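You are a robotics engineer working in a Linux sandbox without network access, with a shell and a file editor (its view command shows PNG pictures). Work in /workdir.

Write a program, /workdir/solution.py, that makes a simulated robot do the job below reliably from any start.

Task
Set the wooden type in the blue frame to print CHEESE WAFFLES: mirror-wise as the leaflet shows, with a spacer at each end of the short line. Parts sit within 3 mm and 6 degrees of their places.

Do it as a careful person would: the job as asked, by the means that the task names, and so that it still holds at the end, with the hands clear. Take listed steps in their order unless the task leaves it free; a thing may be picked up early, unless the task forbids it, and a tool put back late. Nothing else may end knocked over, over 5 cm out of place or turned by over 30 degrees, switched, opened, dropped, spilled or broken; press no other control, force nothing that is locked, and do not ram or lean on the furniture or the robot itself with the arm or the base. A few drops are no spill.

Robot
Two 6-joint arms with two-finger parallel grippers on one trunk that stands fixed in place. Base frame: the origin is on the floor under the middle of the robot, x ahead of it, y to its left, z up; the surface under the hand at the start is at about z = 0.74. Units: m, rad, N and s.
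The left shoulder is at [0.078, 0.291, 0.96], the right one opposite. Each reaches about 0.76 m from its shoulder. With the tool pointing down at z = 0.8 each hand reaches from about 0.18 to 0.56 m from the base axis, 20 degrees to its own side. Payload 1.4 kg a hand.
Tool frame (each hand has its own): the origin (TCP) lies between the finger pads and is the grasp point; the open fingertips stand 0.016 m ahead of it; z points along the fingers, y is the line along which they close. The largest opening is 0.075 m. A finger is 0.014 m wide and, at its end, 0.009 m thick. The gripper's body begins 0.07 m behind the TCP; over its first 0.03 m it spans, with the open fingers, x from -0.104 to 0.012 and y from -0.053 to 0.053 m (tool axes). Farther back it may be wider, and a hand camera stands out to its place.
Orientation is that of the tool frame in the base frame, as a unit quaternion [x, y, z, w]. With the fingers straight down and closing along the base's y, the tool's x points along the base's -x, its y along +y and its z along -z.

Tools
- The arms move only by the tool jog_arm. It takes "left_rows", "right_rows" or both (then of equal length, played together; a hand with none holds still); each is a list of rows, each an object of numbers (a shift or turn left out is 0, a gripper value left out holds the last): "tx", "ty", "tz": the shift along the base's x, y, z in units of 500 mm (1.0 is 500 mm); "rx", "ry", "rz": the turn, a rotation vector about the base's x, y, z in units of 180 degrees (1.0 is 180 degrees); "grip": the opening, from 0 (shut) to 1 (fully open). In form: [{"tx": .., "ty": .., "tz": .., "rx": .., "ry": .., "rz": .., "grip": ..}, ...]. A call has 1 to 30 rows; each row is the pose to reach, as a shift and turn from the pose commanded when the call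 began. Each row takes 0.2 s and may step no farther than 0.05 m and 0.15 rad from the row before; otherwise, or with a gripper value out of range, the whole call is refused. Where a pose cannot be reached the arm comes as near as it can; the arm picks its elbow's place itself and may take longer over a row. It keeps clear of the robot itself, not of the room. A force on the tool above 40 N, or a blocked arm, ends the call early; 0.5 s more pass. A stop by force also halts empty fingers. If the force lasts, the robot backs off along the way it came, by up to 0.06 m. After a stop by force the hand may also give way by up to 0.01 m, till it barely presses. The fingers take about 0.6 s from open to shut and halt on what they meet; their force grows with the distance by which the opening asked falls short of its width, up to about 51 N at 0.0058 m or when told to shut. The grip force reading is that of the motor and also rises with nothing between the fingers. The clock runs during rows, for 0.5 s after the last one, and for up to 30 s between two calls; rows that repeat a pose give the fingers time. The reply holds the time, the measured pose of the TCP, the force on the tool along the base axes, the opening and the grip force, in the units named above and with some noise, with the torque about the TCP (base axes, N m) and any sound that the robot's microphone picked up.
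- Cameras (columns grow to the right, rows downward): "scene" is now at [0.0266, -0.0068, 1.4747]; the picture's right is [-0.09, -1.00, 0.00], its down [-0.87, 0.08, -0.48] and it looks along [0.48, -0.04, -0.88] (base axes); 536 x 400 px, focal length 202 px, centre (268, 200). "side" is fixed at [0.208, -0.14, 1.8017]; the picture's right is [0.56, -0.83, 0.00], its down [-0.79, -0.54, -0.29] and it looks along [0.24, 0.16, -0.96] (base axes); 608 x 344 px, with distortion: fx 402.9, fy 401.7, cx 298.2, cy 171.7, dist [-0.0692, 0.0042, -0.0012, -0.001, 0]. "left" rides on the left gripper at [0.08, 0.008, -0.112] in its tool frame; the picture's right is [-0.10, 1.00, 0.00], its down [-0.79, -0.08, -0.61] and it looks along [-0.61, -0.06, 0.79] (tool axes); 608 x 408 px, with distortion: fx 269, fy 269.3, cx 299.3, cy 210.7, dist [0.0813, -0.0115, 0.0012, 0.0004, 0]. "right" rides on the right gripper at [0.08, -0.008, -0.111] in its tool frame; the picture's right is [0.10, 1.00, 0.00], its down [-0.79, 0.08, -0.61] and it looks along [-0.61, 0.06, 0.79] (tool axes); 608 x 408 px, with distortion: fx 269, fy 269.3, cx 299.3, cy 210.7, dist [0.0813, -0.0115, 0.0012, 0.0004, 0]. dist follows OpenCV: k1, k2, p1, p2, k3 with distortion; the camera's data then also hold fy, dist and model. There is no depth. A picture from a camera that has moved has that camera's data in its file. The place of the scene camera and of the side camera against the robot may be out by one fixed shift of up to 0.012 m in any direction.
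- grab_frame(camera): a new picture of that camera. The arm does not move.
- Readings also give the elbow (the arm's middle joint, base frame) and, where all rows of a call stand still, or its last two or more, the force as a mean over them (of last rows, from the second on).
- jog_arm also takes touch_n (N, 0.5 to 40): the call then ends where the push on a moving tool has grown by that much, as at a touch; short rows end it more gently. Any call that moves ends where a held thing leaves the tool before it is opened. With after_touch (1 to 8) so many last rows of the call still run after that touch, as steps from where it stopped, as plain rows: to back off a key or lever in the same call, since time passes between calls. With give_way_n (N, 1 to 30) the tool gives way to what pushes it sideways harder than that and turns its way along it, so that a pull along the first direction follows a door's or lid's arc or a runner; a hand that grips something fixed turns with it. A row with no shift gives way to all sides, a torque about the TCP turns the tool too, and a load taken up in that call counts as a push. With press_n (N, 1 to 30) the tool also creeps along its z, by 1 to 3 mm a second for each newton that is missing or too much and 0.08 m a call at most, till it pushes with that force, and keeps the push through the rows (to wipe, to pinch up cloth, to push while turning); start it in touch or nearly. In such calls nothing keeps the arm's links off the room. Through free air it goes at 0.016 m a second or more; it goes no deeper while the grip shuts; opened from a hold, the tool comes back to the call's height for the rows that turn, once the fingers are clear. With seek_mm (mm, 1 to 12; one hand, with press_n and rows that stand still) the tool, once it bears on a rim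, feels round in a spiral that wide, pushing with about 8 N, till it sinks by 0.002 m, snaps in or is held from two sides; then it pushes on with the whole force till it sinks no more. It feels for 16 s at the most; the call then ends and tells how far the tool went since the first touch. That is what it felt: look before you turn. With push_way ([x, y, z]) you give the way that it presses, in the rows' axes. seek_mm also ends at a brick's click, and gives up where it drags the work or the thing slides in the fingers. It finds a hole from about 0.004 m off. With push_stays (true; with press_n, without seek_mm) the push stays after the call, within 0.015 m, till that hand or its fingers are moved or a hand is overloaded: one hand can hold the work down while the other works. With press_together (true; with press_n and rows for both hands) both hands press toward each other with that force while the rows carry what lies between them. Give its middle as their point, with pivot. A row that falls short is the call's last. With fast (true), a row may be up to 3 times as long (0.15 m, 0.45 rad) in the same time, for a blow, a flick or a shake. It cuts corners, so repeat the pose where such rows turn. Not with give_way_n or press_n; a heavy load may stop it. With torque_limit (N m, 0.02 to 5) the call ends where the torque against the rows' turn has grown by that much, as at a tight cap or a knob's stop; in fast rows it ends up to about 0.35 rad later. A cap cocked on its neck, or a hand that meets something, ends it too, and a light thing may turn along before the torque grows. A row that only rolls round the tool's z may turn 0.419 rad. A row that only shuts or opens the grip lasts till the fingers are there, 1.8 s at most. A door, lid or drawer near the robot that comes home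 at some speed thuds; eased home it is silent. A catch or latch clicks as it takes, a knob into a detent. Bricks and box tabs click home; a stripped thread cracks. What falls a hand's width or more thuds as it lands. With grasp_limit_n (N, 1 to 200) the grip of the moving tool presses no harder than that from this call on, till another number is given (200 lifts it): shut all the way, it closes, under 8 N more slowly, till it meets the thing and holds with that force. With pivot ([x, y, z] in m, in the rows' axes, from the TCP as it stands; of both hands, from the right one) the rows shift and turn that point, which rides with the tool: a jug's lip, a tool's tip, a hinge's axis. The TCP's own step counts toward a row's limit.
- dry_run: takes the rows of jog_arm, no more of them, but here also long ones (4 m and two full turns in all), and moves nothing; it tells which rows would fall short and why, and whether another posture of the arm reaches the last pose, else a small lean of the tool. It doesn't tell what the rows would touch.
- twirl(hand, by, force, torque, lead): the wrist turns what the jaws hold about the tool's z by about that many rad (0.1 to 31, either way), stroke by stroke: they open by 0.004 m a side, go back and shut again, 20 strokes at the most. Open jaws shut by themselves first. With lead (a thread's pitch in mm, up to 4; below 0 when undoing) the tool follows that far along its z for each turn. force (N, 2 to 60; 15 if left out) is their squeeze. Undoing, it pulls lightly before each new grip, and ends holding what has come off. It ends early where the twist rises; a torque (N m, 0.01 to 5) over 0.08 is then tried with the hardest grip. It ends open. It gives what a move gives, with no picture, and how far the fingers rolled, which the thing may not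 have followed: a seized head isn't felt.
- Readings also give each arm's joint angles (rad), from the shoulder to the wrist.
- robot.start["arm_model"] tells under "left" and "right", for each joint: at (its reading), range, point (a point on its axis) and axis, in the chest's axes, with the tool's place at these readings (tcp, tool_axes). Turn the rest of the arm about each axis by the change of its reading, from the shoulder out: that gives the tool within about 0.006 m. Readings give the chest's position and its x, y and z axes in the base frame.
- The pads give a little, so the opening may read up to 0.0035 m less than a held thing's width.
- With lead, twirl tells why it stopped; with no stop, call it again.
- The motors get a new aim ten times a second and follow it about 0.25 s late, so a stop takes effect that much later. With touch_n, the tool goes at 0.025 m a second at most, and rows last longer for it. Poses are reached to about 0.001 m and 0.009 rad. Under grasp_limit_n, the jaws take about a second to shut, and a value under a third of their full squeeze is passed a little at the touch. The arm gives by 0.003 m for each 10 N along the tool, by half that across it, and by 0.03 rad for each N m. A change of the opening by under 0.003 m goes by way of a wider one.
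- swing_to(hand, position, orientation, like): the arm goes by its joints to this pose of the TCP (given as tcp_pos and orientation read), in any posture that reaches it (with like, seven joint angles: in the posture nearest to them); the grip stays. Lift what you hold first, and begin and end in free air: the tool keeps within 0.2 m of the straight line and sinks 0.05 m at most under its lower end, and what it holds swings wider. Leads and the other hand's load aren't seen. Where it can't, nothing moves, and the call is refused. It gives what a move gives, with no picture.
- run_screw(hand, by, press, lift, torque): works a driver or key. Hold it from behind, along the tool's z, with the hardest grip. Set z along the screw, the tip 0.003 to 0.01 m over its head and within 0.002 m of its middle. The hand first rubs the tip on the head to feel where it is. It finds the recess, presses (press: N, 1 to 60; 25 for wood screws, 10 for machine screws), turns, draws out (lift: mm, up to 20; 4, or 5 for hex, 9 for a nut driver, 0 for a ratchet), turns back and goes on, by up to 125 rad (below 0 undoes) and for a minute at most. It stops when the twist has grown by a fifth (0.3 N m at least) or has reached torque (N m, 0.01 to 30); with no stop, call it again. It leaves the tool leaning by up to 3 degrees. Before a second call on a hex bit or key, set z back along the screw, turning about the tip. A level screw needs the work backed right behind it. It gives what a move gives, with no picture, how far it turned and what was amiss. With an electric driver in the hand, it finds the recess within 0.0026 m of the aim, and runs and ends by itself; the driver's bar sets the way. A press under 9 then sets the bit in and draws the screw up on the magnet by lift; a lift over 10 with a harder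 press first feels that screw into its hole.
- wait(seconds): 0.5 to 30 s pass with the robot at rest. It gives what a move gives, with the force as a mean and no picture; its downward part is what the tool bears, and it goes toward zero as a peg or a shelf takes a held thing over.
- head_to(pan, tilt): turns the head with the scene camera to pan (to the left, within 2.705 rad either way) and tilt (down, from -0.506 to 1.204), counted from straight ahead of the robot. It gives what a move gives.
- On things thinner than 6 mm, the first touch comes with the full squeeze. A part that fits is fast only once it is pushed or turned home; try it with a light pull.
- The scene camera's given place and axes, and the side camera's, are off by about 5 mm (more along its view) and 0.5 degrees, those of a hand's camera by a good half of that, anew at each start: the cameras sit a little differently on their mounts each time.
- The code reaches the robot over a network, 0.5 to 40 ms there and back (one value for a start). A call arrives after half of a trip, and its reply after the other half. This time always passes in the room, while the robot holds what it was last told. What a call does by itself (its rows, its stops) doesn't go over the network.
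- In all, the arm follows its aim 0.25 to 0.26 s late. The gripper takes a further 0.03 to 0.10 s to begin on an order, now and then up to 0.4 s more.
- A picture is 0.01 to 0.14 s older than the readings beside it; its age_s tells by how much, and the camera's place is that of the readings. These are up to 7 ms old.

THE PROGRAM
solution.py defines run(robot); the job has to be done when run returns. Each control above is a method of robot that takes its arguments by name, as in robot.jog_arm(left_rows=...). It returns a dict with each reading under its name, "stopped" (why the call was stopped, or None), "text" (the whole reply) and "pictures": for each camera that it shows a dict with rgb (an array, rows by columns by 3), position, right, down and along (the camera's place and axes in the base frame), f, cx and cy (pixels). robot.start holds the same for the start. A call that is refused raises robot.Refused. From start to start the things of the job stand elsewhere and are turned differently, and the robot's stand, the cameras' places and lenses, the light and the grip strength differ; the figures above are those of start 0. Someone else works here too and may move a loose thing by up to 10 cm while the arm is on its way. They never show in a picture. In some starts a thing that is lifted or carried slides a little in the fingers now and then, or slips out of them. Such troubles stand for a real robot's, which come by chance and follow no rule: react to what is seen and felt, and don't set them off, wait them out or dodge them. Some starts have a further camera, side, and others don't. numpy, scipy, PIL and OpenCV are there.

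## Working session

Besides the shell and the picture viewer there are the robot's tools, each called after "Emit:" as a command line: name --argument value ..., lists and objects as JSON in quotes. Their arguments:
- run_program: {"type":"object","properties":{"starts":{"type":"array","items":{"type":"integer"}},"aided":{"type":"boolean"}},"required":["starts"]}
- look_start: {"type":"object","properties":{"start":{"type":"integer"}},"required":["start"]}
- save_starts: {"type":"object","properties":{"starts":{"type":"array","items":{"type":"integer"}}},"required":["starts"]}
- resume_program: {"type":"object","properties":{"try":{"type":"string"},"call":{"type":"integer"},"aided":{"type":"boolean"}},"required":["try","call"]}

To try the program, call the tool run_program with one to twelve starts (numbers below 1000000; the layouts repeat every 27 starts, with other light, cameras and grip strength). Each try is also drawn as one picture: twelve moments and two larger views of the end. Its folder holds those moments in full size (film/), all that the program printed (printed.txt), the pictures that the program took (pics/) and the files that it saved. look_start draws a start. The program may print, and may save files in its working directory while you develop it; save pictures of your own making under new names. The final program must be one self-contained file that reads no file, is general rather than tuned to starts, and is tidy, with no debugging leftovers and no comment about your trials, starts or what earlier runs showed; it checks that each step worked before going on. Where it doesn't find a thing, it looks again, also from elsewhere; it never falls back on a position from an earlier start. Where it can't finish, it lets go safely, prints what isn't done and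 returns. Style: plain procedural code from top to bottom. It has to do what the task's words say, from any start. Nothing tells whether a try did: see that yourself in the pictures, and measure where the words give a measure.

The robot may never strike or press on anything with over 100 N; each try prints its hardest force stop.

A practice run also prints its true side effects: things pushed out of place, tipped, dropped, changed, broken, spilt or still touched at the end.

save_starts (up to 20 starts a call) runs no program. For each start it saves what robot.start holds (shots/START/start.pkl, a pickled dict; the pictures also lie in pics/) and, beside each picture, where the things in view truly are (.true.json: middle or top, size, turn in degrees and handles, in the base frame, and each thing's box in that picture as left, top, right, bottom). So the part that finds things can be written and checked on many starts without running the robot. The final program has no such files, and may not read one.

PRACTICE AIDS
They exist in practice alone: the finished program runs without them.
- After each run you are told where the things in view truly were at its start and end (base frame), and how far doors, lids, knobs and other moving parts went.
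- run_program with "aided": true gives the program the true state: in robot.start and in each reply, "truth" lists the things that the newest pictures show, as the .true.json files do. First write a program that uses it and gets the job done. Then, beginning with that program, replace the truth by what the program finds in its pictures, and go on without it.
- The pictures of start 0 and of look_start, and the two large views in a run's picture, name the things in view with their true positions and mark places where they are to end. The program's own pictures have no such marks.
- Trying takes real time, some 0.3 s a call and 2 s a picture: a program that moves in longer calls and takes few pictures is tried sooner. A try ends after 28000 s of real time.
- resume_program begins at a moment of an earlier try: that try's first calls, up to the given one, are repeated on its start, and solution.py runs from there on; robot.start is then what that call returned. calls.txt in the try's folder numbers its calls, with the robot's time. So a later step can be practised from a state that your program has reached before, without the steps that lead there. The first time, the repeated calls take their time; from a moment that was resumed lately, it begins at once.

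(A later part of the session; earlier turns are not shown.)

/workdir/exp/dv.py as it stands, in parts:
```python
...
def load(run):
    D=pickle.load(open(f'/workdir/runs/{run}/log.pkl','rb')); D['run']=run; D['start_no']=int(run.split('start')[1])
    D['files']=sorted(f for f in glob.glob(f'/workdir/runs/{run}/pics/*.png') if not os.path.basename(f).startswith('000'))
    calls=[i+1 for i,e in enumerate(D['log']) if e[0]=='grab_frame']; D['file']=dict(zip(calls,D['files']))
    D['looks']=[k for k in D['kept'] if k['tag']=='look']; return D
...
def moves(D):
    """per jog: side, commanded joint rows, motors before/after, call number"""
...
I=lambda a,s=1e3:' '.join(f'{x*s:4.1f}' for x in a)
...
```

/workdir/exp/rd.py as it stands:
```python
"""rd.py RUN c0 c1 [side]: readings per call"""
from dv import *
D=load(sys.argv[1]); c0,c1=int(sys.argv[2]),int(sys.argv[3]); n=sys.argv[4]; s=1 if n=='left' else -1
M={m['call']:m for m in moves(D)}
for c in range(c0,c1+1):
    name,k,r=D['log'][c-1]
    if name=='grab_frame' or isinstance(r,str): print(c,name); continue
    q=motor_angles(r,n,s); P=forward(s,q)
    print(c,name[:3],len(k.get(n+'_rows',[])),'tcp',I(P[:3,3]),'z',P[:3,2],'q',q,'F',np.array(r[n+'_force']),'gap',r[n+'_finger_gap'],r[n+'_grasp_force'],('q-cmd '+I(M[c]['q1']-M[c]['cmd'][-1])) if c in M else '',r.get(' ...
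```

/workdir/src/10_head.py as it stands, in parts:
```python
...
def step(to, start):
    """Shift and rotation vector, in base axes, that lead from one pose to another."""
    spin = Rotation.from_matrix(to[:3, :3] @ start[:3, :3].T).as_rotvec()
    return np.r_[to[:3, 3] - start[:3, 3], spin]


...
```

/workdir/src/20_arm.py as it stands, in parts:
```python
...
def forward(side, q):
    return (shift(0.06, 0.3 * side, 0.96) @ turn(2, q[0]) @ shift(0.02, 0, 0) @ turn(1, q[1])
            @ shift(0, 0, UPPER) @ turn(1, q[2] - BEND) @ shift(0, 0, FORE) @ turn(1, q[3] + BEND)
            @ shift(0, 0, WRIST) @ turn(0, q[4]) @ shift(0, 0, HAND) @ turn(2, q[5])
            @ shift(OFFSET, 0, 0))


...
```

```bash
cd /workdir; cat src/80_handle.py src/90_run.py; cat exp/dv.py; cat exp/ev.py exp/sm.py
```

```text
# ---------------------------------------------------------------- picking up and putting down

def through(arm, poses, pace=0.012):
    """Link angles along straight lines from where the tool is through these poses."""
    ends = [tool_pose(arm)] + list(poses)
    return [q for a, b in zip(ends, ends[1:]) for q in straight(arm, a, b, pace)]


def settle(robot, arm, pose, tolerance):
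    """Moves on till the joints' readings put the tool at a pose."""
    for _ in range(3):
        miss = step(pose, tool_pose(arm))
        note("   settle", (miss * 1e3).round(1))
        if np.abs(miss[:3]).max() < tolerance:
            break
        if not go_straight(robot, arm, pose):
            return False
    return True


def rise(robot, arm, height):
    return go_straight(robot, arm, shift(0, 0, height) @ tool_pose(arm))


def holding(arm):
    return arm["gap"] > 0.006


def forget(job, part):
    job["parts"] = [other for other in job["parts"] if other is not part]


def find_again(robot, job, pose):
    search(robot, job, pose[:2, 3], (0.12, 0.12), 2)


def widest_opening(job, grip, pose, own):
    """As much more opening than a grip needs as the things around the part leave room for."""
    openings = [min(grip["opening"] + more, FULL_GAP) for more in (0.010, 0.005, 0)]
    return min(openings, key=lambda opening: crowding(job, (pose @ grip["tool"])[None], opening, own)[0])


def close_look(robot, job, plan):
    """Hovers over the planned part and measures its pose; None if it stands otherwise than planned."""
    arm, grip, part, pose = plan["arm"], plan["grip"], plan["part"], plan["pose"]
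    kind, part["failures"] = part["kind"], part.get("failures", 0) + 0.5
    if not go(robot, job, arm, shift(0, 0, grip["hover"]) @ pose @ grip["tool"], widest_opening(job, grip, pose, part)):
        return None
    pic = look(robot, job, arm)
    forget(job, part)
    notice(job, pic, pose[:2, 3])
    found = min([other for other in job["parts"] if other["kind"] == kind and other["score"] > 0.9
                 and apart(other["pose"], pose) < 0.11], key=lambda other: apart(other["pose"], pose), default=None)
    if found is None:
        note("not seen", kind, pose[:3, 3])
        find_again(robot, job, pose)
        return None
    found["failures"], plan["part"] = part["failures"], found
    guess = max((found["pose"] @ turn(2, yaw) for yaw in ways_round(kind)), key=lambda p: p[:3, 0] @ pose[:3, 0])
    fit = fit_part(pic, kind, guess, (0.004, 0.004, 0.0001 if kind == "_" else 0.002, 0.005, 0.005, 0.1))
    keep("fit", pic=pic, kind=kind, guess=guess, fit=fit, arm=arm, job=job, stage="hover")
    note("  seen", found["score"] - 0.3, fit and round(fit["explained"], 2), fit and (step(fit["pose"], pose)[[0, 1, 2, 5]] * 1e3).round())
    if fit is None or fit["explained"] < 0.6:
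        found["failures"] += 1
        return None
    seen = level(*fit["pose"][:3, 3], heading(fit["pose"]))
    found["pose"] = level(*seen[:2, 3], guess[2, 3], heading(seen))
    if apart(seen, pose) > 0.015 or seen[:3, 0] @ pose[:3, 0] < np.cos(0.25):
        return None
    return seen if np.isfinite(grip_cost(job, arm, grip, found["pose"][None], found)[0]) else None


def close_on(robot, arm, tool, opening):
    """Brings the fingers down round a part, lining them up just over it, and shuts them."""
    over = shift(0, 0, 0.017) @ tool
    if not (go_straight(robot, arm, over, opening, pace=0.012) and settle(robot, arm, over, 0.003)
            and go_straight(robot, arm, tool, pace=0.008)):
        return False
    miss = step(tool, tool_pose(arm))
    if miss[2] < -0.006 or np.abs(miss[:2]).max() > 0.002 and not settle(robot, arm, tool, 0.002):
        note("  blocked", (miss * 1e3).round(1))
        return False
    set_gap(robot, arm, 0, grasp_limit_n=SQUEEZE)
    return jog(robot, arm, [np.zeros(6)] * 2) and holding(arm)


def pick(robot, job, plan):
    """Takes up the planned part and returns its pose in the tool's axes, or None."""
    arm, grip = plan["arm"], plan["grip"]
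    pose = close_look(robot, job, plan)
    if pose is None:
        return None
    part, tool = plan["part"], pose @ grip["tool"]
    opening = widest_opening(job, grip, pose, part)
    shut = close_on(robot, arm, tool, opening)
    held = inv(tool_pose(arm)) @ pose
    held[1, 3] = 0
    note("  gripped", arm["gap"] * 1e3, (step(tool, tool_pose(arm)) * 1e3).round(1))
    squarely = -0.0035 < arm["gap"] - grip["width"] < 0.001
    if not shut or plan["direct"] and not squarely:
        part["failures"] += 0.5
        set_gap(robot, arm, opening)
        go_straight(robot, arm, shift(0, 0, grip["hover"]) @ tool)
        return None
    forget(job, part)
    rise(robot, arm, CARRY - pose[2, 3])
    return held @ turn(2, grip["skew"] * squarely)


def put_down(robot, job, arm, place, held):
    """Stands the held part on a free spot, turned so that it can be taken to its place from there."""
    grip = dict(tool=inv(held), hover=0.05, opening=arm["gap"] + SPARE_GAP)
    for _ in range(4):
        origin = (tool_pose(arm) @ held)[:3, 3]
        pose = best_stopover(job, arm, grip, None, origin, *stopovers(job, place, None))[1]
        tool = pose @ grip["tool"]
        if go(robot, job, arm, shift(0, 0, CARRY - pose[2, 3]) @ tool) and holding(arm):
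            notice(job, hide(look(robot, job, arm), place["kind"], tool_pose(arm) @ held), pose[:2, 3])
            if all(apart(part["pose"], pose) > 0.04 for part in job["parts"]):
                break
        if not holding(arm):
            return False
    go_straight(robot, arm, shift(0, 0, -0.001) @ tool, touching=True, pace=0.01)
    job["parts"].append(dict(kind=place["kind"], pose=pose, score=1))
    set_gap(robot, arm, grip["opening"])
    rise(robot, arm, 0.05)
    return True


# ---------------------------------------------------------------- setting

def locate_frame(job, pic, guess, spread=0.004):
    """The frame's pose in a picture, with the type that is already set masked out."""
    for place in job["places"]:
        if place["filled"]:
            pic = hide(pic, place["kind"], guess @ place["pose"])
    fit = fit_frame(pic, guess, np.multiply(spread, (1, 1, 0.5, 2.5, 2.5, 5)), (16, 10, 6, 4, 3), 45)
    return fit and pic["pose"] @ fit["pose"]


def view_frame(robot, job, arm):
    """Looks at the whole frame from above; returns the picture and the frame's pose in it, or None."""
    aims = job["frame"][:3, 3] + plane((-0.08, -0.04, 0), arm["side"] * np.array((0, 0.04, 0.08)), 0).reshape(-1, 3)
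    poses, seen = vantages(robot, job, arm, aims, apply(job["frame"], OUTER_EDGES[::8, :3]), 0.035)
    eyes = (poses @ arm["mount"])[:, :3, 3]
    merit = seen.mean(1) - np.linalg.norm(eyes - job["frame"][:3, 3] - (0, 0, 0.2), axis=1)
    for pose in poses[np.argsort(-merit - 0.05 * job["dice"].random(len(poses)))[:3]]:
        if go(robot, job, arm, pose):
            pic = look(robot, job, arm)
            frame = locate_frame(job, pic, job["frame"])
            if frame is None:
                frame = locate_frame(job, pic, match_frame(pic, job["frame"], 0.12, 0.8)[1], 0.008)
            if frame is not None:
                job["frame"] = level(*frame[:2, 3], RIM, heading(frame))
                return pic, frame
    return None


def letter_match(pic, pose, kind):
    """How well a block's letter shows near the place that its pose gives, and how far off it is."""
    span = np.arange(-27, 28) / 1000
    view = sample(pic["rgb"][..., 0].copy(), project(pic, apply(pose, plane(span, span, SHAPES[kind]["height"]))))
    rows, columns, patches = next(patches_at(view, np.ones(view.shape, bool)))
    deviation = np.sqrt(np.maximum(patches**2 @ FACE[0] - (patches @ FACE[0])**2, 0) + 60)
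    scores = patches @ INK_FILTERS[list(GLYPHS).index(kind), 0] / deviation
    return scores.max(), span[columns[scores.argmax()]], span[rows[scores.argmax()]]


def in_place(pic, frame, place):
    """Whether a picture shows the right part standing upright on the floor of the slot at its place."""
    kind, pose = place["kind"], frame @ place["pose"]
    if kind == "_":
        fit = fit_part(pic, kind, pose, (0.003, 0.002, 0.0001, 0.001, 0.001, 0.05))
        score, x, y = (fit["explained"], *(inv(pose) @ fit["pose"])[:2, 3]) if fit else (0, 0, 0)
    else:
        score, x, y = letter_match(pic, pose, kind)
    note("  in place", kind, round(score, 2), round(x * 1e3, 1), round(y * 1e3, 1))
    return score > 0.72 and -0.0055 < x < 0.0035 and abs(y) < 0.0022


def enter(robot, arm, place, frame, held, wall, inset):
    """Dips one edge of the held part into the slot, slides it to the wall, rights the part, lowers it and
    packs it up to its neighbour. If it does not go in, it is lifted clear again."""
    def move(*stances):
        poses = [leaning(frame, place, wall, *stance) @ inv(held) for stance in stances]
        return follow(robot, arm, through(arm, poses, 0.004), touching=True) and holding(arm)

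    def edge():
        x, y, z = apply(inv(frame @ place["pose"]) @ tool_pose(arm) @ held, (0, wall * BLOCK[1] / 2, 0))
        note("   edge", round(x * 1e3, 1), round((wall * y - SLOT_HALF[1]) * 1e3, 1), round((z - SLOT_DEPTH) * 1e3, 1))
        return x, wall * y - SLOT_HALF[1], z - SLOT_DEPTH

    x = 0.005 if place["last"] else -0.005
    if not (move((-ASIDE, -inset, 0.004, LEAN), (x + 0.003 * place["last"], -inset, 0.004, LEAN))
            and edge() and move((x, -inset, -0.011, LEAN))):
        return False
    z = edge()[2]
    if z < -0.004:
        x = min(x, 0.002)
        if not (move((x, 0.008, z - 0.001, LEAN)) and edge() and move((x, 0.008, z - 0.001, 0)) and edge()
                and move((x, 0.002, -0.017, 0))):
            return False
        floor = edge()[2]
        if floor < min(z + 0.002, -0.0075):
            return move((x, 0, floor + 0.003, 0), (0.010, 0, floor + 0.003, 0)) and edge() and move((0.001, 0, floor + 0.001, 0))
    x, y, z = edge()
    move((x - 0.003, min(y, 0), z + 0.004, 0), (x - 0.003, min(y, 0), 0.02, 0))
    return False


def insert(robot, job, arm, place, held):
    """Takes the held part to its place, sets it in and lets go of it; False if it is not in."""
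    for inset in (0.004, 0.006):
        cost, wall = entry_cost(job, arm, place, inv(held))
        over, near = (leaning(job["frame"], place, wall, -ASIDE, -inset, z, LEAN) @ inv(held) for z in (CARRY - RIM, 0.02))
        if not (np.isfinite(cost) and holding(arm) and go(robot, job, arm, over) and go_straight(robot, arm, near)):
            continue
        pic, part = look(robot, job, arm), tool_pose(arm) @ held
        fit = fit_part(pic, place["kind"], part, (0.002, 0.0005, 0.002, 0.02, 0.06, 0.04))
        note("  held", fit and round(fit["explained"], 2), fit and (untwist(inv(part) @ fit["pose"]) * 1e3).round(1))
        frame = locate_frame(job, hide(pic, place["kind"], part), job["frame"])
        note("  frame", None if frame is None else (untwist(inv(job["frame"]) @ frame) * 1e3).round(1))
        keep("fit", pic=pic, kind=place["kind"], guess=part, fit=fit, arm=arm, job=job, frame=job["frame"] if frame is None else frame, stage="held", place=place)
        if frame is None:
            before = job["frame"]
            if not (rise(robot, arm, 0.03) and view_frame(robot, job, arm) and apart(before, job["frame"]) < 0.005
                    and go(robot, job, arm, over) and go_straight(robot, arm, near)):
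                continue
            frame = before
        job["frame"] = level(*frame[:2, 3], RIM, heading(frame))
        entered = enter(robot, arm, place, frame, held, wall, inset)
        keep("in", entered=entered, wall=wall, kind=place["kind"], place=place)
        if entered:
            set_gap(robot, arm, BLOCK[1] + SPARE_GAP)
            rise(robot, arm, 0.045)
            return True
        note("  NOT IN")
    return False


def seated(robot, job, arm, place):
    pic = look(robot, job, arm)
    frame = locate_frame(job, hide(pic, place["kind"], job["frame"] @ place["pose"]), job["frame"])
    keep("fit", pic=pic, kind=place["kind"], guess=job["frame"] @ place["pose"], fit=None, arm=arm, job=job, frame=job["frame"] if frame is None else frame, stage="seated", place=place)
    if frame is not None and in_place(pic, frame, place):
        return True
    view = view_frame(robot, job, arm)
    return view is not None and in_place(*view, place)


def fill(robot, job, place):
    searches = 0
    for _ in range(14):
        plan = choose(job, place)
        if plan is None:
            if searches == 2:
                break
            survey(robot, job, 0.1)
            searches += 1
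            continue
        arm = plan["arm"]
        note("PLAN", place["kind"], arm["name"], plan["direct"], plan["cost"], np.degrees(np.arcsin(plan["grip"]["tool"][2, 0])).round(), plan["grip"]["skew"])
        held = pick(robot, job, plan)
        if held is None:
            continue
        if plan["direct"] and insert(robot, job, arm, place, held):
            if not seated(robot, job, arm, place):
                note("NOT SEATED")
            return True
        if not (holding(arm) and put_down(robot, job, arm, place, held)):
            note("DROPPED")
            find_again(robot, job, tool_pose(arm))
    return False


def run(robot):
    arms = [make_arm(robot, "left", 1), make_arm(robot, "right", -1)]
    job = dict(arms=arms, parts=[], places=make_places(), dice=np.random.default_rng(0))
    for arm in arms:
        swing(robot, arm, PARKED)
        arm["parked"] = True
    if not any(see_room(robot, job, pan) for pan in (0, 0.3, -0.3)):
        return
    calibrate(robot, job)
    survey(robot, job)
    for place in job["places"]:
        place["filled"] = fill(robot, job, place)
        if not place["filled"]:
            break
    view = view_frame(robot, job, min(arms, key=lambda arm: arm["parked"]))
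    print("".join(place["kind"] if view and in_place(*view, place) else "?" for place in job["places"]))
    for arm in arms:
        park(robot, job, arm)
        note("leads", (arm["lead"] * 1e3).round().ravel())
import pickle,glob,sys,os,json,time
import numpy as np
np.set_printoptions(precision=2,suppress=True,linewidth=220,legacy='1.25')
def note(*a): pass
def keep(*a,**k): pass
exec(''.join(open(f).read() for f in sorted(glob.glob('/workdir/src/[0-9]*.py'))))
TRUTH=pickle.load(open('/workdir/exp/truth.pkl','rb'))
def load(run):
    D=pickle.load(open(f'/workdir/runs/{run}/log.pkl','rb')); D['run']=run; D['start_no']=int(run.split('start')[1])
    D['files']=sorted(f for f in glob.glob(f'/workdir/runs/{run}/pics/*.png') if not os.path.basename(f).startswith('000'))
    calls=[i+1 for i,e in enumerate(D['log']) if e[0]=='grab_frame']; D['file']=dict(zip(calls,D['files']))
    D['looks']=[k for k in D['kept'] if k['tag']=='look']; return D
def rawpic(D,call):
    p=list(D['log'][call-1][2]['pictures'].values())[0]; return dict(p,rgb=cv2.imread(D['file'][call])[...,::-1].copy())
def getpic(D,k):
    arm=k['arm']; pic=hand_picture(arm,rawpic(D,k['call']),arm['gap']); x,y=k['job']['frame'][:2,3]
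    balance(pic, x + np.arange(-0.12, 0.24, 0.005), y + np.arange(-0.48, 0.48, 0.005)); return pic
def truth(D):
    return [('_' if 'spacer' in t['name'] else t['name'][7].upper(),level(*t['centre'][:2],.745 if t['centre'][2]>.7535 else .74,np.radians(t['yaw']))) for t in TRUTH[D['start_no']%27] if 'frame' not in t['name']]
def u8(a): return np.clip(a,0,255).astype(np.uint8)
def sheet(tiles,n,name='a',scale=1):
    tiles=[u8(t) for t in tiles]; tiles+=[0*tiles[0]]*(-len(tiles)%n)
    im=np.vstack([np.hstack(tiles[i:i+n]) for i in range(0,len(tiles),n)])
    cv2.imwrite(f'/workdir/view/{name}.png',cv2.resize(im,None,fx=scale,fy=scale,interpolation=cv2.INTER_AREA if scale<1 else cv2.INTER_CUBIC)[...,::-1])
def outline(im,pic,kind,pose,col,z=1,org=(0,0)):
    c=(project(pic,apply(pose,SHAPES[kind]['corners']))-org+.5)*z-.5
    for f in FACES: cv2.polylines(im,[np.round(c[list(f)]*16).astype(np.int32)],True,col,1,cv2.LINE_AA,4)
def fit_tile(D,k,half=70,z=3,draw=True):
    pic=getpic(D,k); P=k['fit']['pose'] if k['fit'] else k['guess']; u=project(pic,apply(P,[0,0,.01])); org=np.round(u).astype(int)-half
    im=cv2.resize(u8(cv2.getRectSubPix(pic['rgb'],(2*half,2*half),tuple(org+half-.5))),None,fx=z,fy=z,interpolation=cv2.INTER_CUBIC)
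    if draw: outline(im,pic,k['kind'],P,(0,255,0),z,org)
    cv2.putText(im,str(k['call']),(4,14),0,.5,(255,255,0)); return im
def fits(D): return [k for k in D['kept'] if k['tag']=='fit']
def moves(D):
    """per jog: side, commanded joint rows, motors before/after, call number"""
    cmd={}; mot={n:motor_angles(D['start'],n,s) for n,s in (('left',1),('right',-1))}; out=[]
    for i,(name,k,r) in enumerate(D['log']):
        if isinstance(r,str) or name=='grab_frame': continue
        if name=='swing_to':
            P=shift(*k['position']); P[:3,:3]=Rotation.from_quat(k['orientation']).as_matrix(); cmd[k['hand']]=P
        if name=='jog_arm':
            n='left' if 'left_rows' in k else 'right'; s=1 if n=='left' else -1
            if cmd.get(n) is not None:
                Ps=[cmd[n]]
                for row in k[n+'_rows']:
                    P=twist([0,0,0]+[row[a]*np.pi for a in ('rx','ry','rz')])@cmd[n]; P[:3,3]=cmd[n][:3,3]+[row[a]*.5 for a in ('tx','ty','tz')]; Ps.append(P)
                cmd[n]=None if r['stopped'] else Ps[-1]
                if not r['stopped']: out.append(dict(call=i+1,side=s,cmd=inverse(s,np.array(Ps)),q0=mot[n],q1=motor_angles(r,n,s),force=np.array(r[n+'_force']),gap=r[n+'_finger_gap']))
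        for n,s in (('left',1),('right',-1)):
            if n+'_joint angles' in r: mot[n]=motor_angles(r,n,s)
    return out
I=lambda a,s=1e3:' '.join(f'{x*s:4.1f}' for x in a)
def true_frame(D,like):
    f=[t for t in TRUTH[D['start_no']%27] if 'frame' in t['name']][0]; F=level(*f['centre'][:2],RIM,np.radians(f['yaw']))
    return F if F[:3,0]@like[:3,0]>0 else F@turn(2,np.pi)
def true_rel(D,k):
    """true offset of the part (nearest to the estimate) from its place, and tilt"""
    T=[t for t in D['log'][k['call']-1][2].get('truth',[]) if 'frame' not in t['name']]
    if not T: return np.zeros(3)*np.nan,0
    F=true_frame(D,k['frame']); h=np.array((0,0,.0117 if k['kind']!='_' else .01))
    e=apply(inv(k['frame'])@k['guess'],h); T=[t for t in T if ('spacer' in t['name'])==(k['kind']=='_')] or T
    t=min(T,key=lambda t:np.linalg.norm(apply(inv(F),t['centre'])-e))
    return apply(inv(F@k['place']['pose']),t['centre'])-h,t['tilt']
import sys,re,glob
for run in [r for a in sys.argv[1:] for r in sorted(glob.glob(f'/workdir/runs/{a}*'))]:
    out=[]
    for l in open(run+'/notes.txt'):
        m=re.match(r'\[(\d+) (\d+)s\] +(.*)',l)
        if not m: continue
        c,t,x=m.groups(); w=x.split()
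        if w[0]=='PLAN': out.append(f"{c}:{w[1]}{w[2][0]}{'' if w[3]=='True' else '*'}"+(f"({float(w[4]):.1f})" if float(w[4])>1.5 else ''))
        elif x.startswith('NOT IN'): out.append('!in')
        elif x.startswith('NOT SEATED'): out.append('!SEATED')
        elif x.startswith('not seen'): out.append('!seen')
        elif x.startswith('frame None'): out.append('!frame')
        elif w[0]=='map': out.append('map')
        elif w[0]=='blocked': out.append('!blocked')
        elif w[0]=='STOPPED': out.append(f'{c}:STOP[{" ".join(w[2:6])}]')
        elif w[0].isupper() and len(w[0])>3: out.append(f'{c}:{w[0]}')
        elif w[0]=='cpu': out.append(f'cpu{float(w[1]):.0f}')
    print(run.split('/')[-1],' '.join(out))
"""one line per insertion attempt; -b: only the odd ones"""
from dv import *
import re
args=[a for a in sys.argv[1:] if a[0]!='-']; ALL=[]
for run in [os.path.basename(r) for a in args for r in sorted(glob.glob(f'/workdir/runs/{a}*'))]:
    D=load(run); K=[k for k in D['kept'] if k['tag'] in('fit','in')]
    E=[(int(m[1]),np.array(m[2].split(),float)) for m in (re.match(r'\[(\d+) \d+s\] +edge (.*)',l) for l in open(f'/workdir/runs/{run}/notes.txt')) if m]
    hov=None
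    for i,k in enumerate(K):
        if k.get('stage')=='hover': hov=k
        if k['tag']=='in':
            a=K[i-1]; h=np.array((0,0,.0117 if k['kind']!='_' else .01))
            est=apply(inv(a['frame']@a['place']['pose'])@a['guess'],h)-h; bias=true_rel(D,a)[0]-est
            T=a['arm']['name'][0]; pitch=np.degrees(np.arcsin((inv(a['guess'])@tool_pose(a['arm']))[0,2]))
            e=[v for c,v in E if a['call']<c<=k['call']]
            dz=(hov['fit']['pose'][2,3]-hov['guess'][2,3]) if hov['fit'] else np.nan
            hf=untwist(inv(a['guess'])@a['fit']['pose'])[[0,2,4]] if a['fit'] else np.zeros(3)
            line=f"{run[9:]}:{k['call']} {k['kind']}{T}{pitch:3.0f} w{k['wall']:+d} dz{dz*1e3:3.0f} bias {I(bias)} | z {' '.join(f'{v[2]:.0f}' for v in e)} | y {' '.join(f'{v[1]:.0f}' for v in e)} | x {' '.join(f'{v[0]:.0f}' for v in e)}"
            bad=not k['entered']
            if k['entered'] and i+1<len(K):
                s=K[i+1]; tr,tilt=true_rel(D,s); line+=f" | END {I(tr[:1])} t{tilt}"; bad=tilt>3 or abs(tr[2])>.002
            else: line+=' | OUT'
            ALL.append(dict(bias=bias,dz=dz,e=e,bad=bad,kind=k['kind'],hf=hf,run=run,fz=a['frame'][2,3]-RIM,last=k['place']['last'],end=tr[0] if k['entered'] else np.nan))
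            if bad or '-b' not in sys.argv: print(line)
pickle.dump(ALL,open('/workdir/exp/ins.pkl','wb'))
B=np.array([a['bias'] for a in ALL])*1e3; print(len(ALL),'attempts',sum(a['bad'] for a in ALL),'bad; bias mean',np.nanmean(B,0),'std',np.nanstd(B,0))
```

```bash
cd /workdir/exp; python3 sm.py 015 -b; python3 ev.py 015; cat x1.py; cat ../bx.sh
```

```text
1:474 Sr  0 w-1 dz -4 bias  1.0 -0.8  0.3 | z 6 -3 -3 | y -5 -4 -4 | x -0 -1 -1 | OUT
1:480 Sr  0 w-1 dz -4 bias  0.8 -0.6  0.9 | z 6 -4 -4 | y -5 -5 -5 | x 0 -0 -0 | OUT
1:498 Sr -0 w-1 dz -0 bias  1.2 -1.6  0.9 | z 4 -2 -2 | y -2 -4 -4 | x 0 -0 -0 | OUT
1:504 Sr -0 w-1 dz -0 bias  0.8 -1.3  1.5 | z 6 -2 -2 | y -6 -6 -6 | x -0 -0 -0 | OUT
13:375 Fr-24 w-1 dz -5 bias -0.2 -0.9  0.7 | z 6 -6 -3 -3 -3 -3 | y -4 -3 -1 1 -4 -4 | x -7 -6 -5 -8 -12 -12 | OUT
13:385 Fr-24 w-1 dz -5 bias  1.3 -1.2  0.9 | z 7 -6 -3 -3 -8 -3 | y -6 -5 -1 0 -0 -0 | x -7 -6 -5 -8 -8 -1 | END -0.8 t26
17:128 Hr  0 w+1 dz -2 bias -1.9  0.8  2.9 | z 4 -6 -5 -8 -10 -5 | y -3 -4 -3 0 -0 1 | x -4 -4 -5 -4 -4 3 | END -1.9 t27
17:231 Er  0 w-1 dz -2 bias  1.3 -0.9  3.2 | z 5 -7 -5 -4 -4 -4 | y -4 -3 3 4 2 2 | x -7 -5 -6 -6 -8 -8 | OUT
17:263 _l 24 w-1 dz  0 bias -2.2 -0.2 -0.2 | z 6 -8 -7 -3 -3 -3 | y -5 -2 -2 -0 -1 -1 | x 2 2 2 0 3 3 | OUT
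17:421 Ar  0 w-1 dz -0 bias  1.3 -0.9  0.9 | z 4 -8 -7 -2 -4 -4 | y -5 -2 -2 -3 -3 -3 | x -6 -4 -6 -8 -7 -7 | OUT
17:430 Ar  0 w-1 dz -0 bias  1.6 -0.9  2.0 | z 3 -8 -6 -2 -3 -3 | y -7 -4 -1 -2 -2 -2 | x -6 -3 -6 -8 -7 -7 | OUT
24:129 Hr  0 w-1 dz -4 bias  1.7 -1.6  4.0 | z 6 -5 -5 -4 -5 -5 | y -1 -2 6 9 8 8 | x -6 -6 -5 -6 -7 -7 | OUT
24:138 Hr  0 w-1 dz -4 bias  1.2 -1.0  3.4 | z 5 -5 -4 -5 -6 -6 | y -5 -6 3 9 8 8 | x -7 -5 -4 -5 -5 -5 | OUT
5:87 _r -0 w-1 dz -0 bias  1.1  0.4 -3.3 | z 5 -4 -4 3 3 3 | y -7 -5 -0 -2 -5 -5 | x -4 -5 -5 -3 -4 -4 | OUT
5:93 _r -0 w-1 dz -0 bias  0.3  0.4 -3.6 | z 3 -4 -4 | y -6 -7 -7 | x -5 -4 -4 | OUT
5:211 Er-16 w-1 dz -2 bias -0.2  0.9 -2.4 | z 6 -6 -3 1 0 0 | y -6 -4 -0 -3 -6 -6 | x -4 -4 -4 -6 -7 -7 | OUT
5:220 Er-16 w-1 dz -2 bias  1.0  0.8 -2.0 | z 6 -6 -3 1 1 1 | y -8 -6 0 -3 -4 -4 | x -5 -5 -5 -7 -7 -7 | OUT
8:83 _l  0 w-1 dz -0 bias  0.3  1.6 -6.0 | z 4 -1 -1 | y -5 -5 -5 | x -6 -4 -4 | OUT
8:89 _l  0 w-1 dz -0 bias  0.3  1.8 -5.6 | z 5 -1 -1 | y -7 -7 -7 | x -5 -4 -4 | OUT
9:144 Hr-24 w-1 dz -4 bias -1.9 -0.7  0.4 | z 5 -8 -6 -1 -1 -1 | y -6 -4 -0 -2 -3 -3 | x -7 -5 -4 -8 -9 -9 | OUT
104 attempts 20 bad; bias mean [ 0.24 -0.51  0.47] std [1.37 0.7  1.79]
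015_start0 map 72:_r 93:Cr 113:Hr 135:Er 155:El* 163:STOP[stopped in row 5] 171:El !seen map 179:El* 191:El 211:Sr 234:El* 247:El 269:_l 289:Wr* 302:Wr 328:Al 351:Fl 374:Fr 395:Lr map map cpu124
015_start1 map 68:_r 89:Cr 109:Hr 129:Er 149:Er 169:Sr 189:Er* !seen map 202:Er 224:_r !seen map 232:_l 255:Wl* 267:Wr 288:Al* 305:Ar 326:Fr 346:Fl 367:Lr !seen map 376:Lr*(1.6) 391:Lr 411:El* 424:El 444:Sr 447:Sr*(1.6) 461:Sr !in !in 485:Sr !in !in 509:Sr cpu80
015_start13 map 68:_r 89:Cr* 101:Cr 121:Hr*(1.6) 134:Hr 154:El 175:El 195:Sr 217:El 238:_l*(1.7) 253:_l 273:Wl* 285:Wl 305:Al* 317:Al 337:Fr 359:Fr !in 390:Ll* 403:Ll 423:Er* 436:El 458:Sl*(1.5) 470:Sl !frame cpu75
015_start17 map 70:_r 91:Cr 111:Hr 133:Er 153:Er 173:Sr 193:El 196:El* 209:Er 212:Er !in 244:_l !in 278:Wr !seen map 292:Wr !seen map 306:Wr !seen map 320:Wr !seen map 332:Wr !seen map 346:Wr !seen map 360:Wr 382:Al* 394:STOP[stopped in row 1] 395:STOP[stopped in row 3] 396:STOP[stopped (left hand): the] 402:Ar !in !in 435:Ar 457:Fr 478:Fr 500:Lr 522:El*(1.8) !seen map 531:El !blocked 539:El 560:Sr cpu93
015_start24 map 72:_r 93:Cr 113:Hr !in !in 143:Hr 163:Er 183:El* 196:Er 217:Sr 237:El* 250:Er 271:_l*(1.5) !seen map 285:_l*(1.5) !seen map 299:_l*(1.5) !seen map 313:_l*(1.5) !seen map 327:_l*(1.5) !seen map 341:_l*(1.5) !seen map 355:_l*(1.5) !seen map 369:_l*(1.5) !seen map 383:_l*(1.5) !seen map 397:_l*(1.5) !seen map 411:_l*(1.5) !seen map 425:_l*(1.5) !seen map 439:_l*(1.5) !seen map 453:_l*(1.6) !seen map cpu137
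015_start5 map 70:_r !in !in 98:_r 119:Cr 139:Hr 159:El 180:Er !seen map 194:Er !in !in 225:Er 245:Sr 265:El* 278:El 298:_l !seen map 306:_l !seen map 314:_l !seen map 322:_l !seen map 330:_l !seen map 338:_l !seen map 346:_l !seen map 354:_l !seen map 362:_l !seen map 370:_l !seen map 378:_l !seen map 386:_l !seen map 394:_l !seen map 402:_l !seen map cpu73
015_start8 map 70:_l !in !in 94:_l 114:Cr 135:Hr 155:El 176:El 196:Sr 217:Er 237:_l 258:Wl !blocked 264:Wl !blocked 273:Wl(1.9) !blocked 282:Wl(2.7) !blocked 291:Wl(3.3) !blocked 300:Wl(4.0) !blocked 309:Wl(4.7) !blocked 318:Wl(5.4) !blocked 327:Wl(6.1) !blocked 336:Wl(6.8) !blocked 345:Wl(7.5) !blocked 354:Wl(8.2) !blocked 363:Wl(8.9) !blocked 372:Wl(9.7) !blocked cpu76
015_start9 map 70:_r 73:_r 93:Cr*(4.5) 105:Cr 125:Hr !in 157:Er !seen map 170:Er 191:Er 211:Sr 231:El* !seen map 240:El* !seen map 248:El* !seen map 256:El* !seen map 264:El* !seen map 272:El* !seen map 280:El* !seen map 288:El* !seen map 296:El* !seen map 304:El* !seen map 312:El* !seen map 320:El* !seen map 328:El* !seen map 336:El* !seen map cpu121


def probe(robot, job, arm, label, frame, place, held):
    r = robot.grab_frame(camera=arm["name"])
    est = tool_pose(arm) @ held
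    T = r.get("truth", [])
    ts = [t for t in T if "frame" not in t["name"]]
    t = min(ts, key=lambda t: np.linalg.norm(np.array(t["centre"]) - est[:3, 3]))
    f = job.setdefault("tf", [t for t in robot.start["truth"] if "frame" in t["name"]][0])
    F = level(*f["centre"][:2], RIM, np.radians(f["yaw"]))
    if F[:3, 0] @ frame[:3, 0] < 0: F = F @ turn(2, np.pi)
    h = (0, 0, 0.0117 if place["kind"] != "_" else 0.01)
    e = apply(inv(frame @ place["pose"]) @ est, h) - h
    tr = apply(inv(F @ place["pose"]), t["centre"]) - h
    note(f"{label:8s} est", (e * 1e3).round(1), "rx", round(untwist(inv(frame) @ est)[3] * 57.3, 1), "true", (tr * 1e3).round(1), t["tilt"])
    keep("probe", arm=arm, job=job, label=label, frame=frame, held=held, kind=place["kind"])


def run(robot):
    arms = [make_arm(robot, "left", 1), make_arm(robot, "right", -1)]
    job = dict(arms=arms, parts=[], places=make_places())
    for arm in arms:
        swing(robot, arm, PARKED)
        arm["parked"] = True
    see_room(robot, job, 0)
    calibrate(robot, job)
    survey(robot, job, 2)
    for arm in arms:
        place = dict(job["places"][3 if arm["side"] > 0 else 10], first=True)
        plans = [(choose(dict(job, arms=[arm]), dict(place, kind=k)), k) for k in "EFASHCLW"]
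        plan, place["kind"] = min([p for p in plans if p[0] and p[0]["direct"]], key=lambda p: p[0]["cost"], default=(None, None))
        if plan is None: continue
        held = pick(robot, job, plan)
        if held is None: continue
        note("ARM", arm["name"], plan["cost"])
        frame = job["frame"]
        wall = entry_cost(job, arm, place, inv(held))[1]
        for lean, lift, push in ((0.28, 0.0, 0.006), (0.2, 0.0, 0.006), (0.28, -0.002, 0.010), (0.2, -0.001, 0.010)) * 2:
            def at(x, y, z, share=1):
                return leaning(frame, place, wall, x, y, z, lean * share) @ inv(held)
            def edge():
                e = apply(inv(frame @ place["pose"]) @ tool_pose(arm) @ held, (0, wall * 0.014, 0))
                return np.array([e[0], wall * e[1] - 0.0145, e[2] - SLOT_DEPTH])
            def move(*poses):
                follow(robot, arm, through(arm, list(poses), 0.004), touching=True)
                stages.append(edge())
            go(robot, job, arm, at(-0.005, -0.004, 0.03)); go_straight(robot, arm, at(-0.005, -0.004, 0.02))
            seen, _ = measure(robot, job, arm, place, held, frame, (16, 10, 6, 4, 3))
            frame = frame if seen is None else seen
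            x, stages = -0.005, []
            move(at(x, -0.003, 0.012), at(x, -0.003, -0.011))
            z = stages[-1][2] + lift
            move(at(x, push, z))
            move(at(x, push, z, 0))
            move(at(x, 0.002, -0.017, 0))
            r = robot.grab_frame(camera=arm["name"])
            t = min([t for t in r["truth"] if "frame" not in t["name"]], key=lambda t: np.linalg.norm(np.array(t["centre"]) - (tool_pose(arm) @ held)[:3, 3]))
            note("T", lean, lift, push, "|", " | ".join(" ".join(f"{v * 1e3:4.1f}" for v in s) for s in stages), "| true z", round((t["centre"][2] - 0.764) * 1e3))
            rise(robot, arm, 0.04)
        put_down(robot, job, arm, place, held)
#!/bin/bash
# build an experiment: sources + exp/$1.py (overrides run) + recorder
cat src/[0-9]*.py exp/$1.py exp/devtail.py > solution.py; python3 -c "compile(open('solution.py').read(),'s','exec')"
```

```bash
cd /workdir; grep -h "gripped" runs/015*/notes.txt | awk '{print $4}' | sort -n | awk '{printf "%.1f ", $1}'; echo; cd exp; python3 - <<'E'
from dv import *
for r in ['015_start0','015_start1','015_start17','015_start13','015_start24','015_start5']:
    D=load(r); F=[]
    for n,k,o in D['log']:
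        if isinstance(o,dict):
            F+=[(t['centre'],t['yaw']) for t in o.get('truth',[]) if 'frame' in t['name']]
    G=[(o[s+'_grasp_force'],o[s+'_finger_gap']) for n,k,o in D['log'] if isinstance(o,dict) and n=='jog_arm' for s in('left','right') if s+'_rows' in k and o[s+'_finger_gap']<0.032]
    G=np.array(G); print(r,F[0],F[-1],np.percentile(G[:,0],[0,2,10,50,100]))
E
cat t_plan.py; ls /workdir/runs/015_start0
```

```text
9.8 20.4 20.7 20.8 20.9 20.9 20.9 21.0 21.0 25.5 26.4 26.4 26.4 26.5 26.5 26.5 26.5 26.5 26.5 26.5 26.5 26.5 26.6 26.6 26.6 26.6 26.6 26.6 26.6 26.6 26.6 26.6 26.6 26.6 26.7 26.7 26.7 26.7 26.7 26.7 26.7 26.7 26.7 26.7 26.7 26.7 26.7 26.7 26.7 26.7 26.7 26.7 26.7 26.7 26.7 26.7 26.7 26.8 26.8 26.8 26.8 26.8 26.8 26.8 26.8 26.8 26.8 26.8 26.8 26.8 26.8 26.8 26.8 26.8 26.8 26.8 26.8 26.8 26.8 26.8 26.8 26.9 26.9 26.9 26.9 26.9 26.9 26.9 26.9 26.9 26.9 26.9 26.9 26.9 26.9 26.9 26.9 26.9 26.9 26.9 26.9 26.9 26.9 26.9 26.9 27.0 27.0 27.0 27.0 27.0 27.0 27.0 27.1 27.1 27.2 27.2 50.5 50.7 50.7 50.7 50.7 50.7 50.7 50.7 50.7 50.7 50.7 50.7 50.7 50.7 50.7 
015_start0 ([0.381, -0.034, 0.751], 95.0) ([0.381, -0.034, 0.751], 95.0) [ 0.   0.  35.7 36.6 40.9]
015_start1 ([0.438, -0.107, 0.751], -91.0) ([0.438, -0.107, 0.751], -91.0) [31.5  32.   32.88 36.8  37.8 ]
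015_start17 ([0.362, -0.188, 0.751], 82.0) ([0.362, -0.188, 0.751], 82.0) [33.1 33.3 33.6 34.1 38.5]
015_start13 ([0.438, 0.039, 0.751], -91.0) ([0.438, 0.038, 0.751], -91.0) [ 0.  32.5 33.  36.9 37.9]
015_start24 ([0.45, -0.137, 0.751], -151.0) ([0.45, -0.137, 0.751], -151.0) [33.1  33.2  33.54 34.8  39.9 ]
015_start5 ([0.317, 0.001, 0.751], -55.0) ([0.317, 0.001, 0.751], -55.0) [33.5 33.7 33.9 34.3 35.1]
from dv import *
class R:
    def head_to(s,**k): pass
    def grab_frame(s,camera): return dict(pictures=dict(scene=s.p))
def mkjob(s):
    r=R(); D=pickle.load(open(f'../runs/007_start{s}/log.pkl','rb')); r.p=D['scene']; r.start=load('008_start5')['start'] if 0 else START
    job=dict(arms=[make_arm(r,'left',1),make_arm(r,'right',-1)],parts=[]); see_room(r,job,0)
    t=[t for t in TRUTH[s] if 'frame' in t['name']][0]; e=np.r_[np.array(t['centre'][:2])-job['frame'][:2,3],0]
    job.update(frame=shift(*e)@job['frame'],leaflet=shift(*e)@job['leaflet'],ground=job['ground']+e)
    job['parts']=[dict(kind=k,pose=P,score=.95) for k,P in truth(dict(start_no=s))]
    return job
START=load('008_start5')['start']
if __name__=='__main__':
  for s in map(int,sys.argv[1:]):
    job=mkjob(s); out=[]; t0=time.time()
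    for place in make_places():
        txt=place['kind']+':'
        for n in range(3):
            p=choose(job,place)
            if p is None: txt+='NONE'; break
            T=p['grip']['tool']; txt+=f"{p['arm']['name'][0]}{np.degrees(np.arcsin(T[2,0])):.0f}"+(f"({p['cost']:.1f})" if p['cost']>1.5 else '')
            if p['direct']: job['parts']=[q for q in job['parts'] if q is not p['part']]; break
            p['part']['pose']=best_stopover(job,p['arm'],p['grip'],p['part'],p['pose'][:3,3],*stopovers(job,place,p['part']))[1]; txt+='>'
        out.append(txt)
    print(s,round(time.time()-t0),' '.join(out))
calls.txt
film
film.png
log.pkl
notes.txt
pics
printed.txt
solution.py
```

```bash
cd /workdir/exp; python3 rd.py 015_start17 383 398 left; sed -n '/^\[382 /,/^\[402 /p' ../runs/015_start17/notes.txt | cut -c1-220; python3 t_plan.py 1 4 5 8 9 10 12 15 16 17 22 24 2>&1 | tail -15
```

```text
383 jog 0 tcp 153.6 297.2 1069.1 z [ 0.64 -0.01 -0.77] q [ 0.02 -1.01  2.02  1.43  0.02 -0.01] F [1.1 1.  2.6] gap 0.0746 0.0 q-cmd -5.8  7.1 17.1 -16.1  6.1 -19.0  
384 jog 17 tcp 548.5 134.5 831.2 z [ 0.09 -0.01 -1.  ] q [-0.26  1.19  0.57  1.29 -0.01 -0.99] F [-14.3   5.   -0.8] gap 0.0508 0.1 q-cmd 15.2 33.6 -105.6 58.3  4.8 21.9  
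385 grab_frame
386 jog 6 tcp 546.0 143.1 788.0 z [ 0.04 -0.01 -1.  ] q [-0.24  1.26  0.61  1.23  0.   -0.99] F [-7.1  0.9  0.2] gap 0.0508 0.1 q-cmd -1.9 42.0 -106.9 70.2 -7.6 -5.9  
387 jog 3 tcp 547.3 143.1 788.1 z [ 0.05 -0.01 -1.  ] q [-0.24  1.26  0.6   1.23  0.   -0.99] F [13.6 -3.7 -1.6] gap 0.0508 0.0 q-cmd -1.9 83.8 -113.9 70.2 -0.3 -5.9  
388 jog 3 tcp 554.1 142.5 796.9 z [ 0.08 -0.02 -1.  ] q [-0.24  1.25  0.58  1.23  0.   -0.99] F [-4.7  1.3 -0.6] gap 0.0508 0.0 q-cmd  0.1 73.8 -129.9 66.2  1.7 -5.9  
389 jog 3 tcp 550.8 143.3 796.8 z [ 0.06 -0.02 -1.  ] q [-0.24  1.25  0.57  1.25  0.   -0.99] F [11.1 -3.5 -0.2] gap 0.0508 0.1 q-cmd  0.1 78.8 -138.9 86.2  1.7 -5.9  
390 jog 5 tcp 549.6 143.6 775.5 z [ 0.05 -0.01 -1.  ] q [-0.24  1.27  0.62  1.19  0.   -0.99] F [13.5 -4.  -1.8] gap 0.0508 0.1 q-cmd  0.1 80.4 -124.7 77.5  1.7 -5.9  
391 jog 1 tcp 552.9 142.8 777.1 z [ 0.07 -0.02 -1.  ] q [-0.24  1.26  0.63  1.17  0.   -0.99] F [ 0.5 -0.7 -1.1] gap 0.027 34.0 q-cmd  0.1 72.4 -115.7 59.5  1.7 -5.9  
392 jog 2 tcp 552.9 142.8 777.1 z [ 0.07 -0.02 -1.  ] q [-0.24  1.26  0.63  1.17  0.   -0.99] F [-0.8 -0.2 -1.4] gap 0.027 34.0 q-cmd  0.1 72.4 -115.7 59.5  1.7 -5.9  
393 jog 6 tcp 578.7 133.2 821.8 z [ 0.17 -0.04 -0.98] q [-0.24  1.32  0.34  1.3   0.   -0.99] F [-8.1  2.   0.2] gap 0.027 34.0 q-cmd  7.4 -10.3 -114.0 -163.3  1.7 14.8  
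394 jog 12 tcp 554.6 139.2 786.6 z [ 0.06 -0.02 -1.  ] q [-0.24  1.34  0.44  1.3   0.   -0.99] F [-16.3   4.6  -2. ] gap 0.027 34.6   STOP
395 jog 5 tcp 548.5 141.7 774.3 z [ 0.02 -0.01 -1.  ] q [-0.24  1.36  0.45  1.3   0.   -0.99] F [-14.    3.   -2.6] gap 0.027 34.0   STOP
396 swi 0 tcp 545.6 143.0 764.6 z [ 0.   -0.01 -1.  ] q [-0.24  1.39  0.44  1.31  0.01 -0.99] F [-11.    3.5   1. ] gap 0.0271 33.8   STOP
397 jog 1 tcp 549.4 142.1 767.0 z [ 0.02 -0.02 -1.  ] q [-0.24  1.39  0.42  1.31  0.01 -0.99] F [-1.4  0.4  1.2] gap 0.0271 34.1 q-cmd  4.0 31.0 -48.0  5.0  9.0  0.0  
398 jog 11 tcp 329.2 41.2 822.3 z [ 0.04 -0.05 -1.  ] q [-0.76  0.63  1.63  0.82  0.01  0.01] F [ 7.6 -6.  -1.9] gap 0.027 34.6 q-cmd 22.5 47.8 -38.4 15.0 21.7 -3.1  
[382 707s]   in place W 0.88 0.0 0.0
[382 707s] PLAN A left False 1.1347 0.0 0.0
[385 717s]   seen 0.9093 0.92 [6. 2. 0. 4.]
[386 719s]    settle [  1.7   1.8   5.1  -3.6 -23.1  -4.3]
[387 720s]    settle [  0.8   2.    5.2  -3.  -20.1  -4.3]
[388 721s]    settle [-5.3  2.2 -1.7  2.2  5.4 -6.3]
[392 727s]   gripped 27.0 [-4.2  2.   0.9  1.2  0.4 -6.3]
[394 730s] STOPPED jog_arm stopped in row 1 (left hand): the force on the tool passed its limit at 40 N (the readings are from after the stop); the commanded pose is now the measured one
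[395 731s] STOPPED jog_arm stopped in row 3 (left hand): the force on the tool passed its limit at 40 N (the readings are from after the stop); the commanded pose is now the measured one
[396 733s] STOPPED swing_to stopped (left hand): the force on the tool passed its limit at 40 N (the readings are from after the stop); the commanded pose is now the measured one
[402 742s] PLAN A right True 0.0315 0.0 0.0
1 15 _:r0 C:r-32>r0 H:r-16 E:r0 E:r0 S:r0 E:r-11>r0 _:l-16 W:l-23>r0 A:l0>r0 F:r0 F:l-24 L:r-39>r0 E:l-23>l-8 S:r-32>r0
4 7 _:r9 C:r0 H:r-8 E:r0 E:l-8 S:r-8 E:l-11>r-8 _:l-49(4.4)>l-24 W:l0 A:l0 F:l0 F:r-24 L:r-16 E:l0>l-8 S:r-16
5 8 _:l-8 C:r-8 H:r-16 E:l-16 E:r-16 S:r0 E:l0>l0 _:r9 W:r-39(3.9)>l0 A:l0 F:l0 F:r0 L:r0 E:r17(3.2)>r-16 S:r-24
8 5 _:l0 C:r0 H:r0 E:l0 E:l0 S:r-8 E:r-8 _:l-8 W:l-24 A:l-11>l0 F:l0 F:l0(1.8)>r0 L:r-8 E:l0>l0 S:r-8
9 16 _:r0 C:l-45(2.2)>r0 H:r-24 E:r-8 E:r0>r-16 S:r-24 E:l0>l-24 _:l-39(2.1)>l-24 W:r0 A:l-45(2.3)>r0 F:r0 F:l-11>l-24 L:r-32>r0 E:l0>l-16 S:r-11>r-8
10 8 _:r0 C:r-24 H:r0 E:r-8 E:r-24 S:r-8 E:r-24 _:l-24 W:l-53(6.4)>r0 A:l-45(1.7)>r0 F:r0 F:r-23>r0 L:r0 E:l0>l-8 S:r-23>r0
12 30 _:r-16 C:r-39(2.1)>r-24 H:r-24 E:l17(1.6) E:l0(1.8)>l17 S:r-11(2.3)>l17(1.6) E:l-39(2.5)>l17 _:l-24 W:l0 A:l-45(2.0)>l-16 F:l-8 F:r-32(1.9)>l-24 L:r0(1.7)>l-24 E:r-39(1.7)>l0 S:r0(1.7)>l-24
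15 19 _:r0 C:r0 H:r-16 E:r9 E:l0>r-24 S:r-49(2.4)>r-24 E:l0>r-24 _:l0(2.3)>r-24 W:l0(1.6)>r0 A:r-16 F:r0 F:r-23>r0 L:r0 E:r-39(1.8)>r0 S:r-39(2.4)>r-8
16 14 _:l-24 C:r0 H:r0 E:l0 E:l0 S:r0 E:r0>r0 _:r9 W:l0>r17 A:r9 F:r0 F:l-11>l0 L:r0 E:r0(2.0)>r0 S:r-8
17 5 _:r9 C:r0 H:r0 E:r0 E:r-16 S:r0 E:r17 _:l-24 W:r0 A:l-11>r0 F:r0 F:r-16 L:r0 E:l-32>r0 S:r-8
22 16 _:r0 C:r0 H:r-32>r0 E:r0 E:r0 S:r0 E:l0>r0 _:l-32(2.1)>r0 W:r-39(1.9)>r0 A:r-39(2.3)>r0 F:r0 F:l0>r0 L:r-24 E:l0>r0 S:r-8
24 20 _:r0 C:r0 H:r-8 E:r0 E:l0>r0 S:r0 E:l0>r-16 _:l-11(1.5)>r-24 W:l0>r0 A:l0>r0 F:r0 F:l0>r0 L:r0 E:l-23>r0 S:r-24
```

```bash
cd /workdir/exp; python3 - <<'E'
from dv import *
R=[]
for r in sorted(glob.glob('../runs/015*')):
    D=load(os.path.basename(r))
    for m in moves(D):
        c=m['cmd'][-1]; R.append(np.r_[c[2],m['q1']-c, step(forward(m['side'],m['q1']),forward(m['side'],c))[:3]])
R=np.array(R)
for lo,hi in zip((.4,.6,.7,.8,.9,1,1.1,1.3,1.6),(.6,.7,.8,.9,1,1.1,1.3,1.6,2.5)):
    s=R[(R[:,0]>lo)&(R[:,0]<hi)]
    if len(s): print(lo,len(s),'elbow err',I(np.percentile(s[:,3],[5,50,95])),'| j2',I(np.percentile(s[:,2],[5,50,95])),'| j4',I(np.percentile(s[:,4],[5,50,95])))
E
```

```text
0.4 12 elbow err -77.7 17.3 50.8 | j2 -39.1 -24.4 27.3 | j4 -83.0 -12.0 13.5
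0.6 27 elbow err -27.1 12.6 46.3 | j2 -39.0 -16.3 45.0 | j4 -33.9 -7.8 31.6
0.7 93 elbow err -114.6 17.6 47.4 | j2 -36.0 -6.0 72.4 | j4 -31.6 -6.6 62.2
0.8 187 elbow err -24.0  1.0 39.2 | j2 -39.4 -27.5 36.6 | j4 -21.5  9.1 25.2
0.9 173 elbow err -49.6  6.1 28.8 | j2 -39.0 -24.5 44.1 | j4 -25.0  0.8 31.5
1 155 elbow err -51.0 -2.1 30.9 | j2 -35.0 -24.9 40.0 | j4 -19.9  9.4 32.5
1.1 281 elbow err -24.8  7.5 29.8 | j2 -38.1 -23.4 39.3 | j4 -30.6  1.6 25.9
1.3 636 elbow err -26.9 -6.0 25.2 | j2 -37.0 -20.7 35.9 | j4 -21.6  7.2 31.7
1.6 1195 elbow err -52.3 -14.5 20.6 | j2 -107.9 -8.5 33.6 | j4 -19.0 14.3 170.0
```

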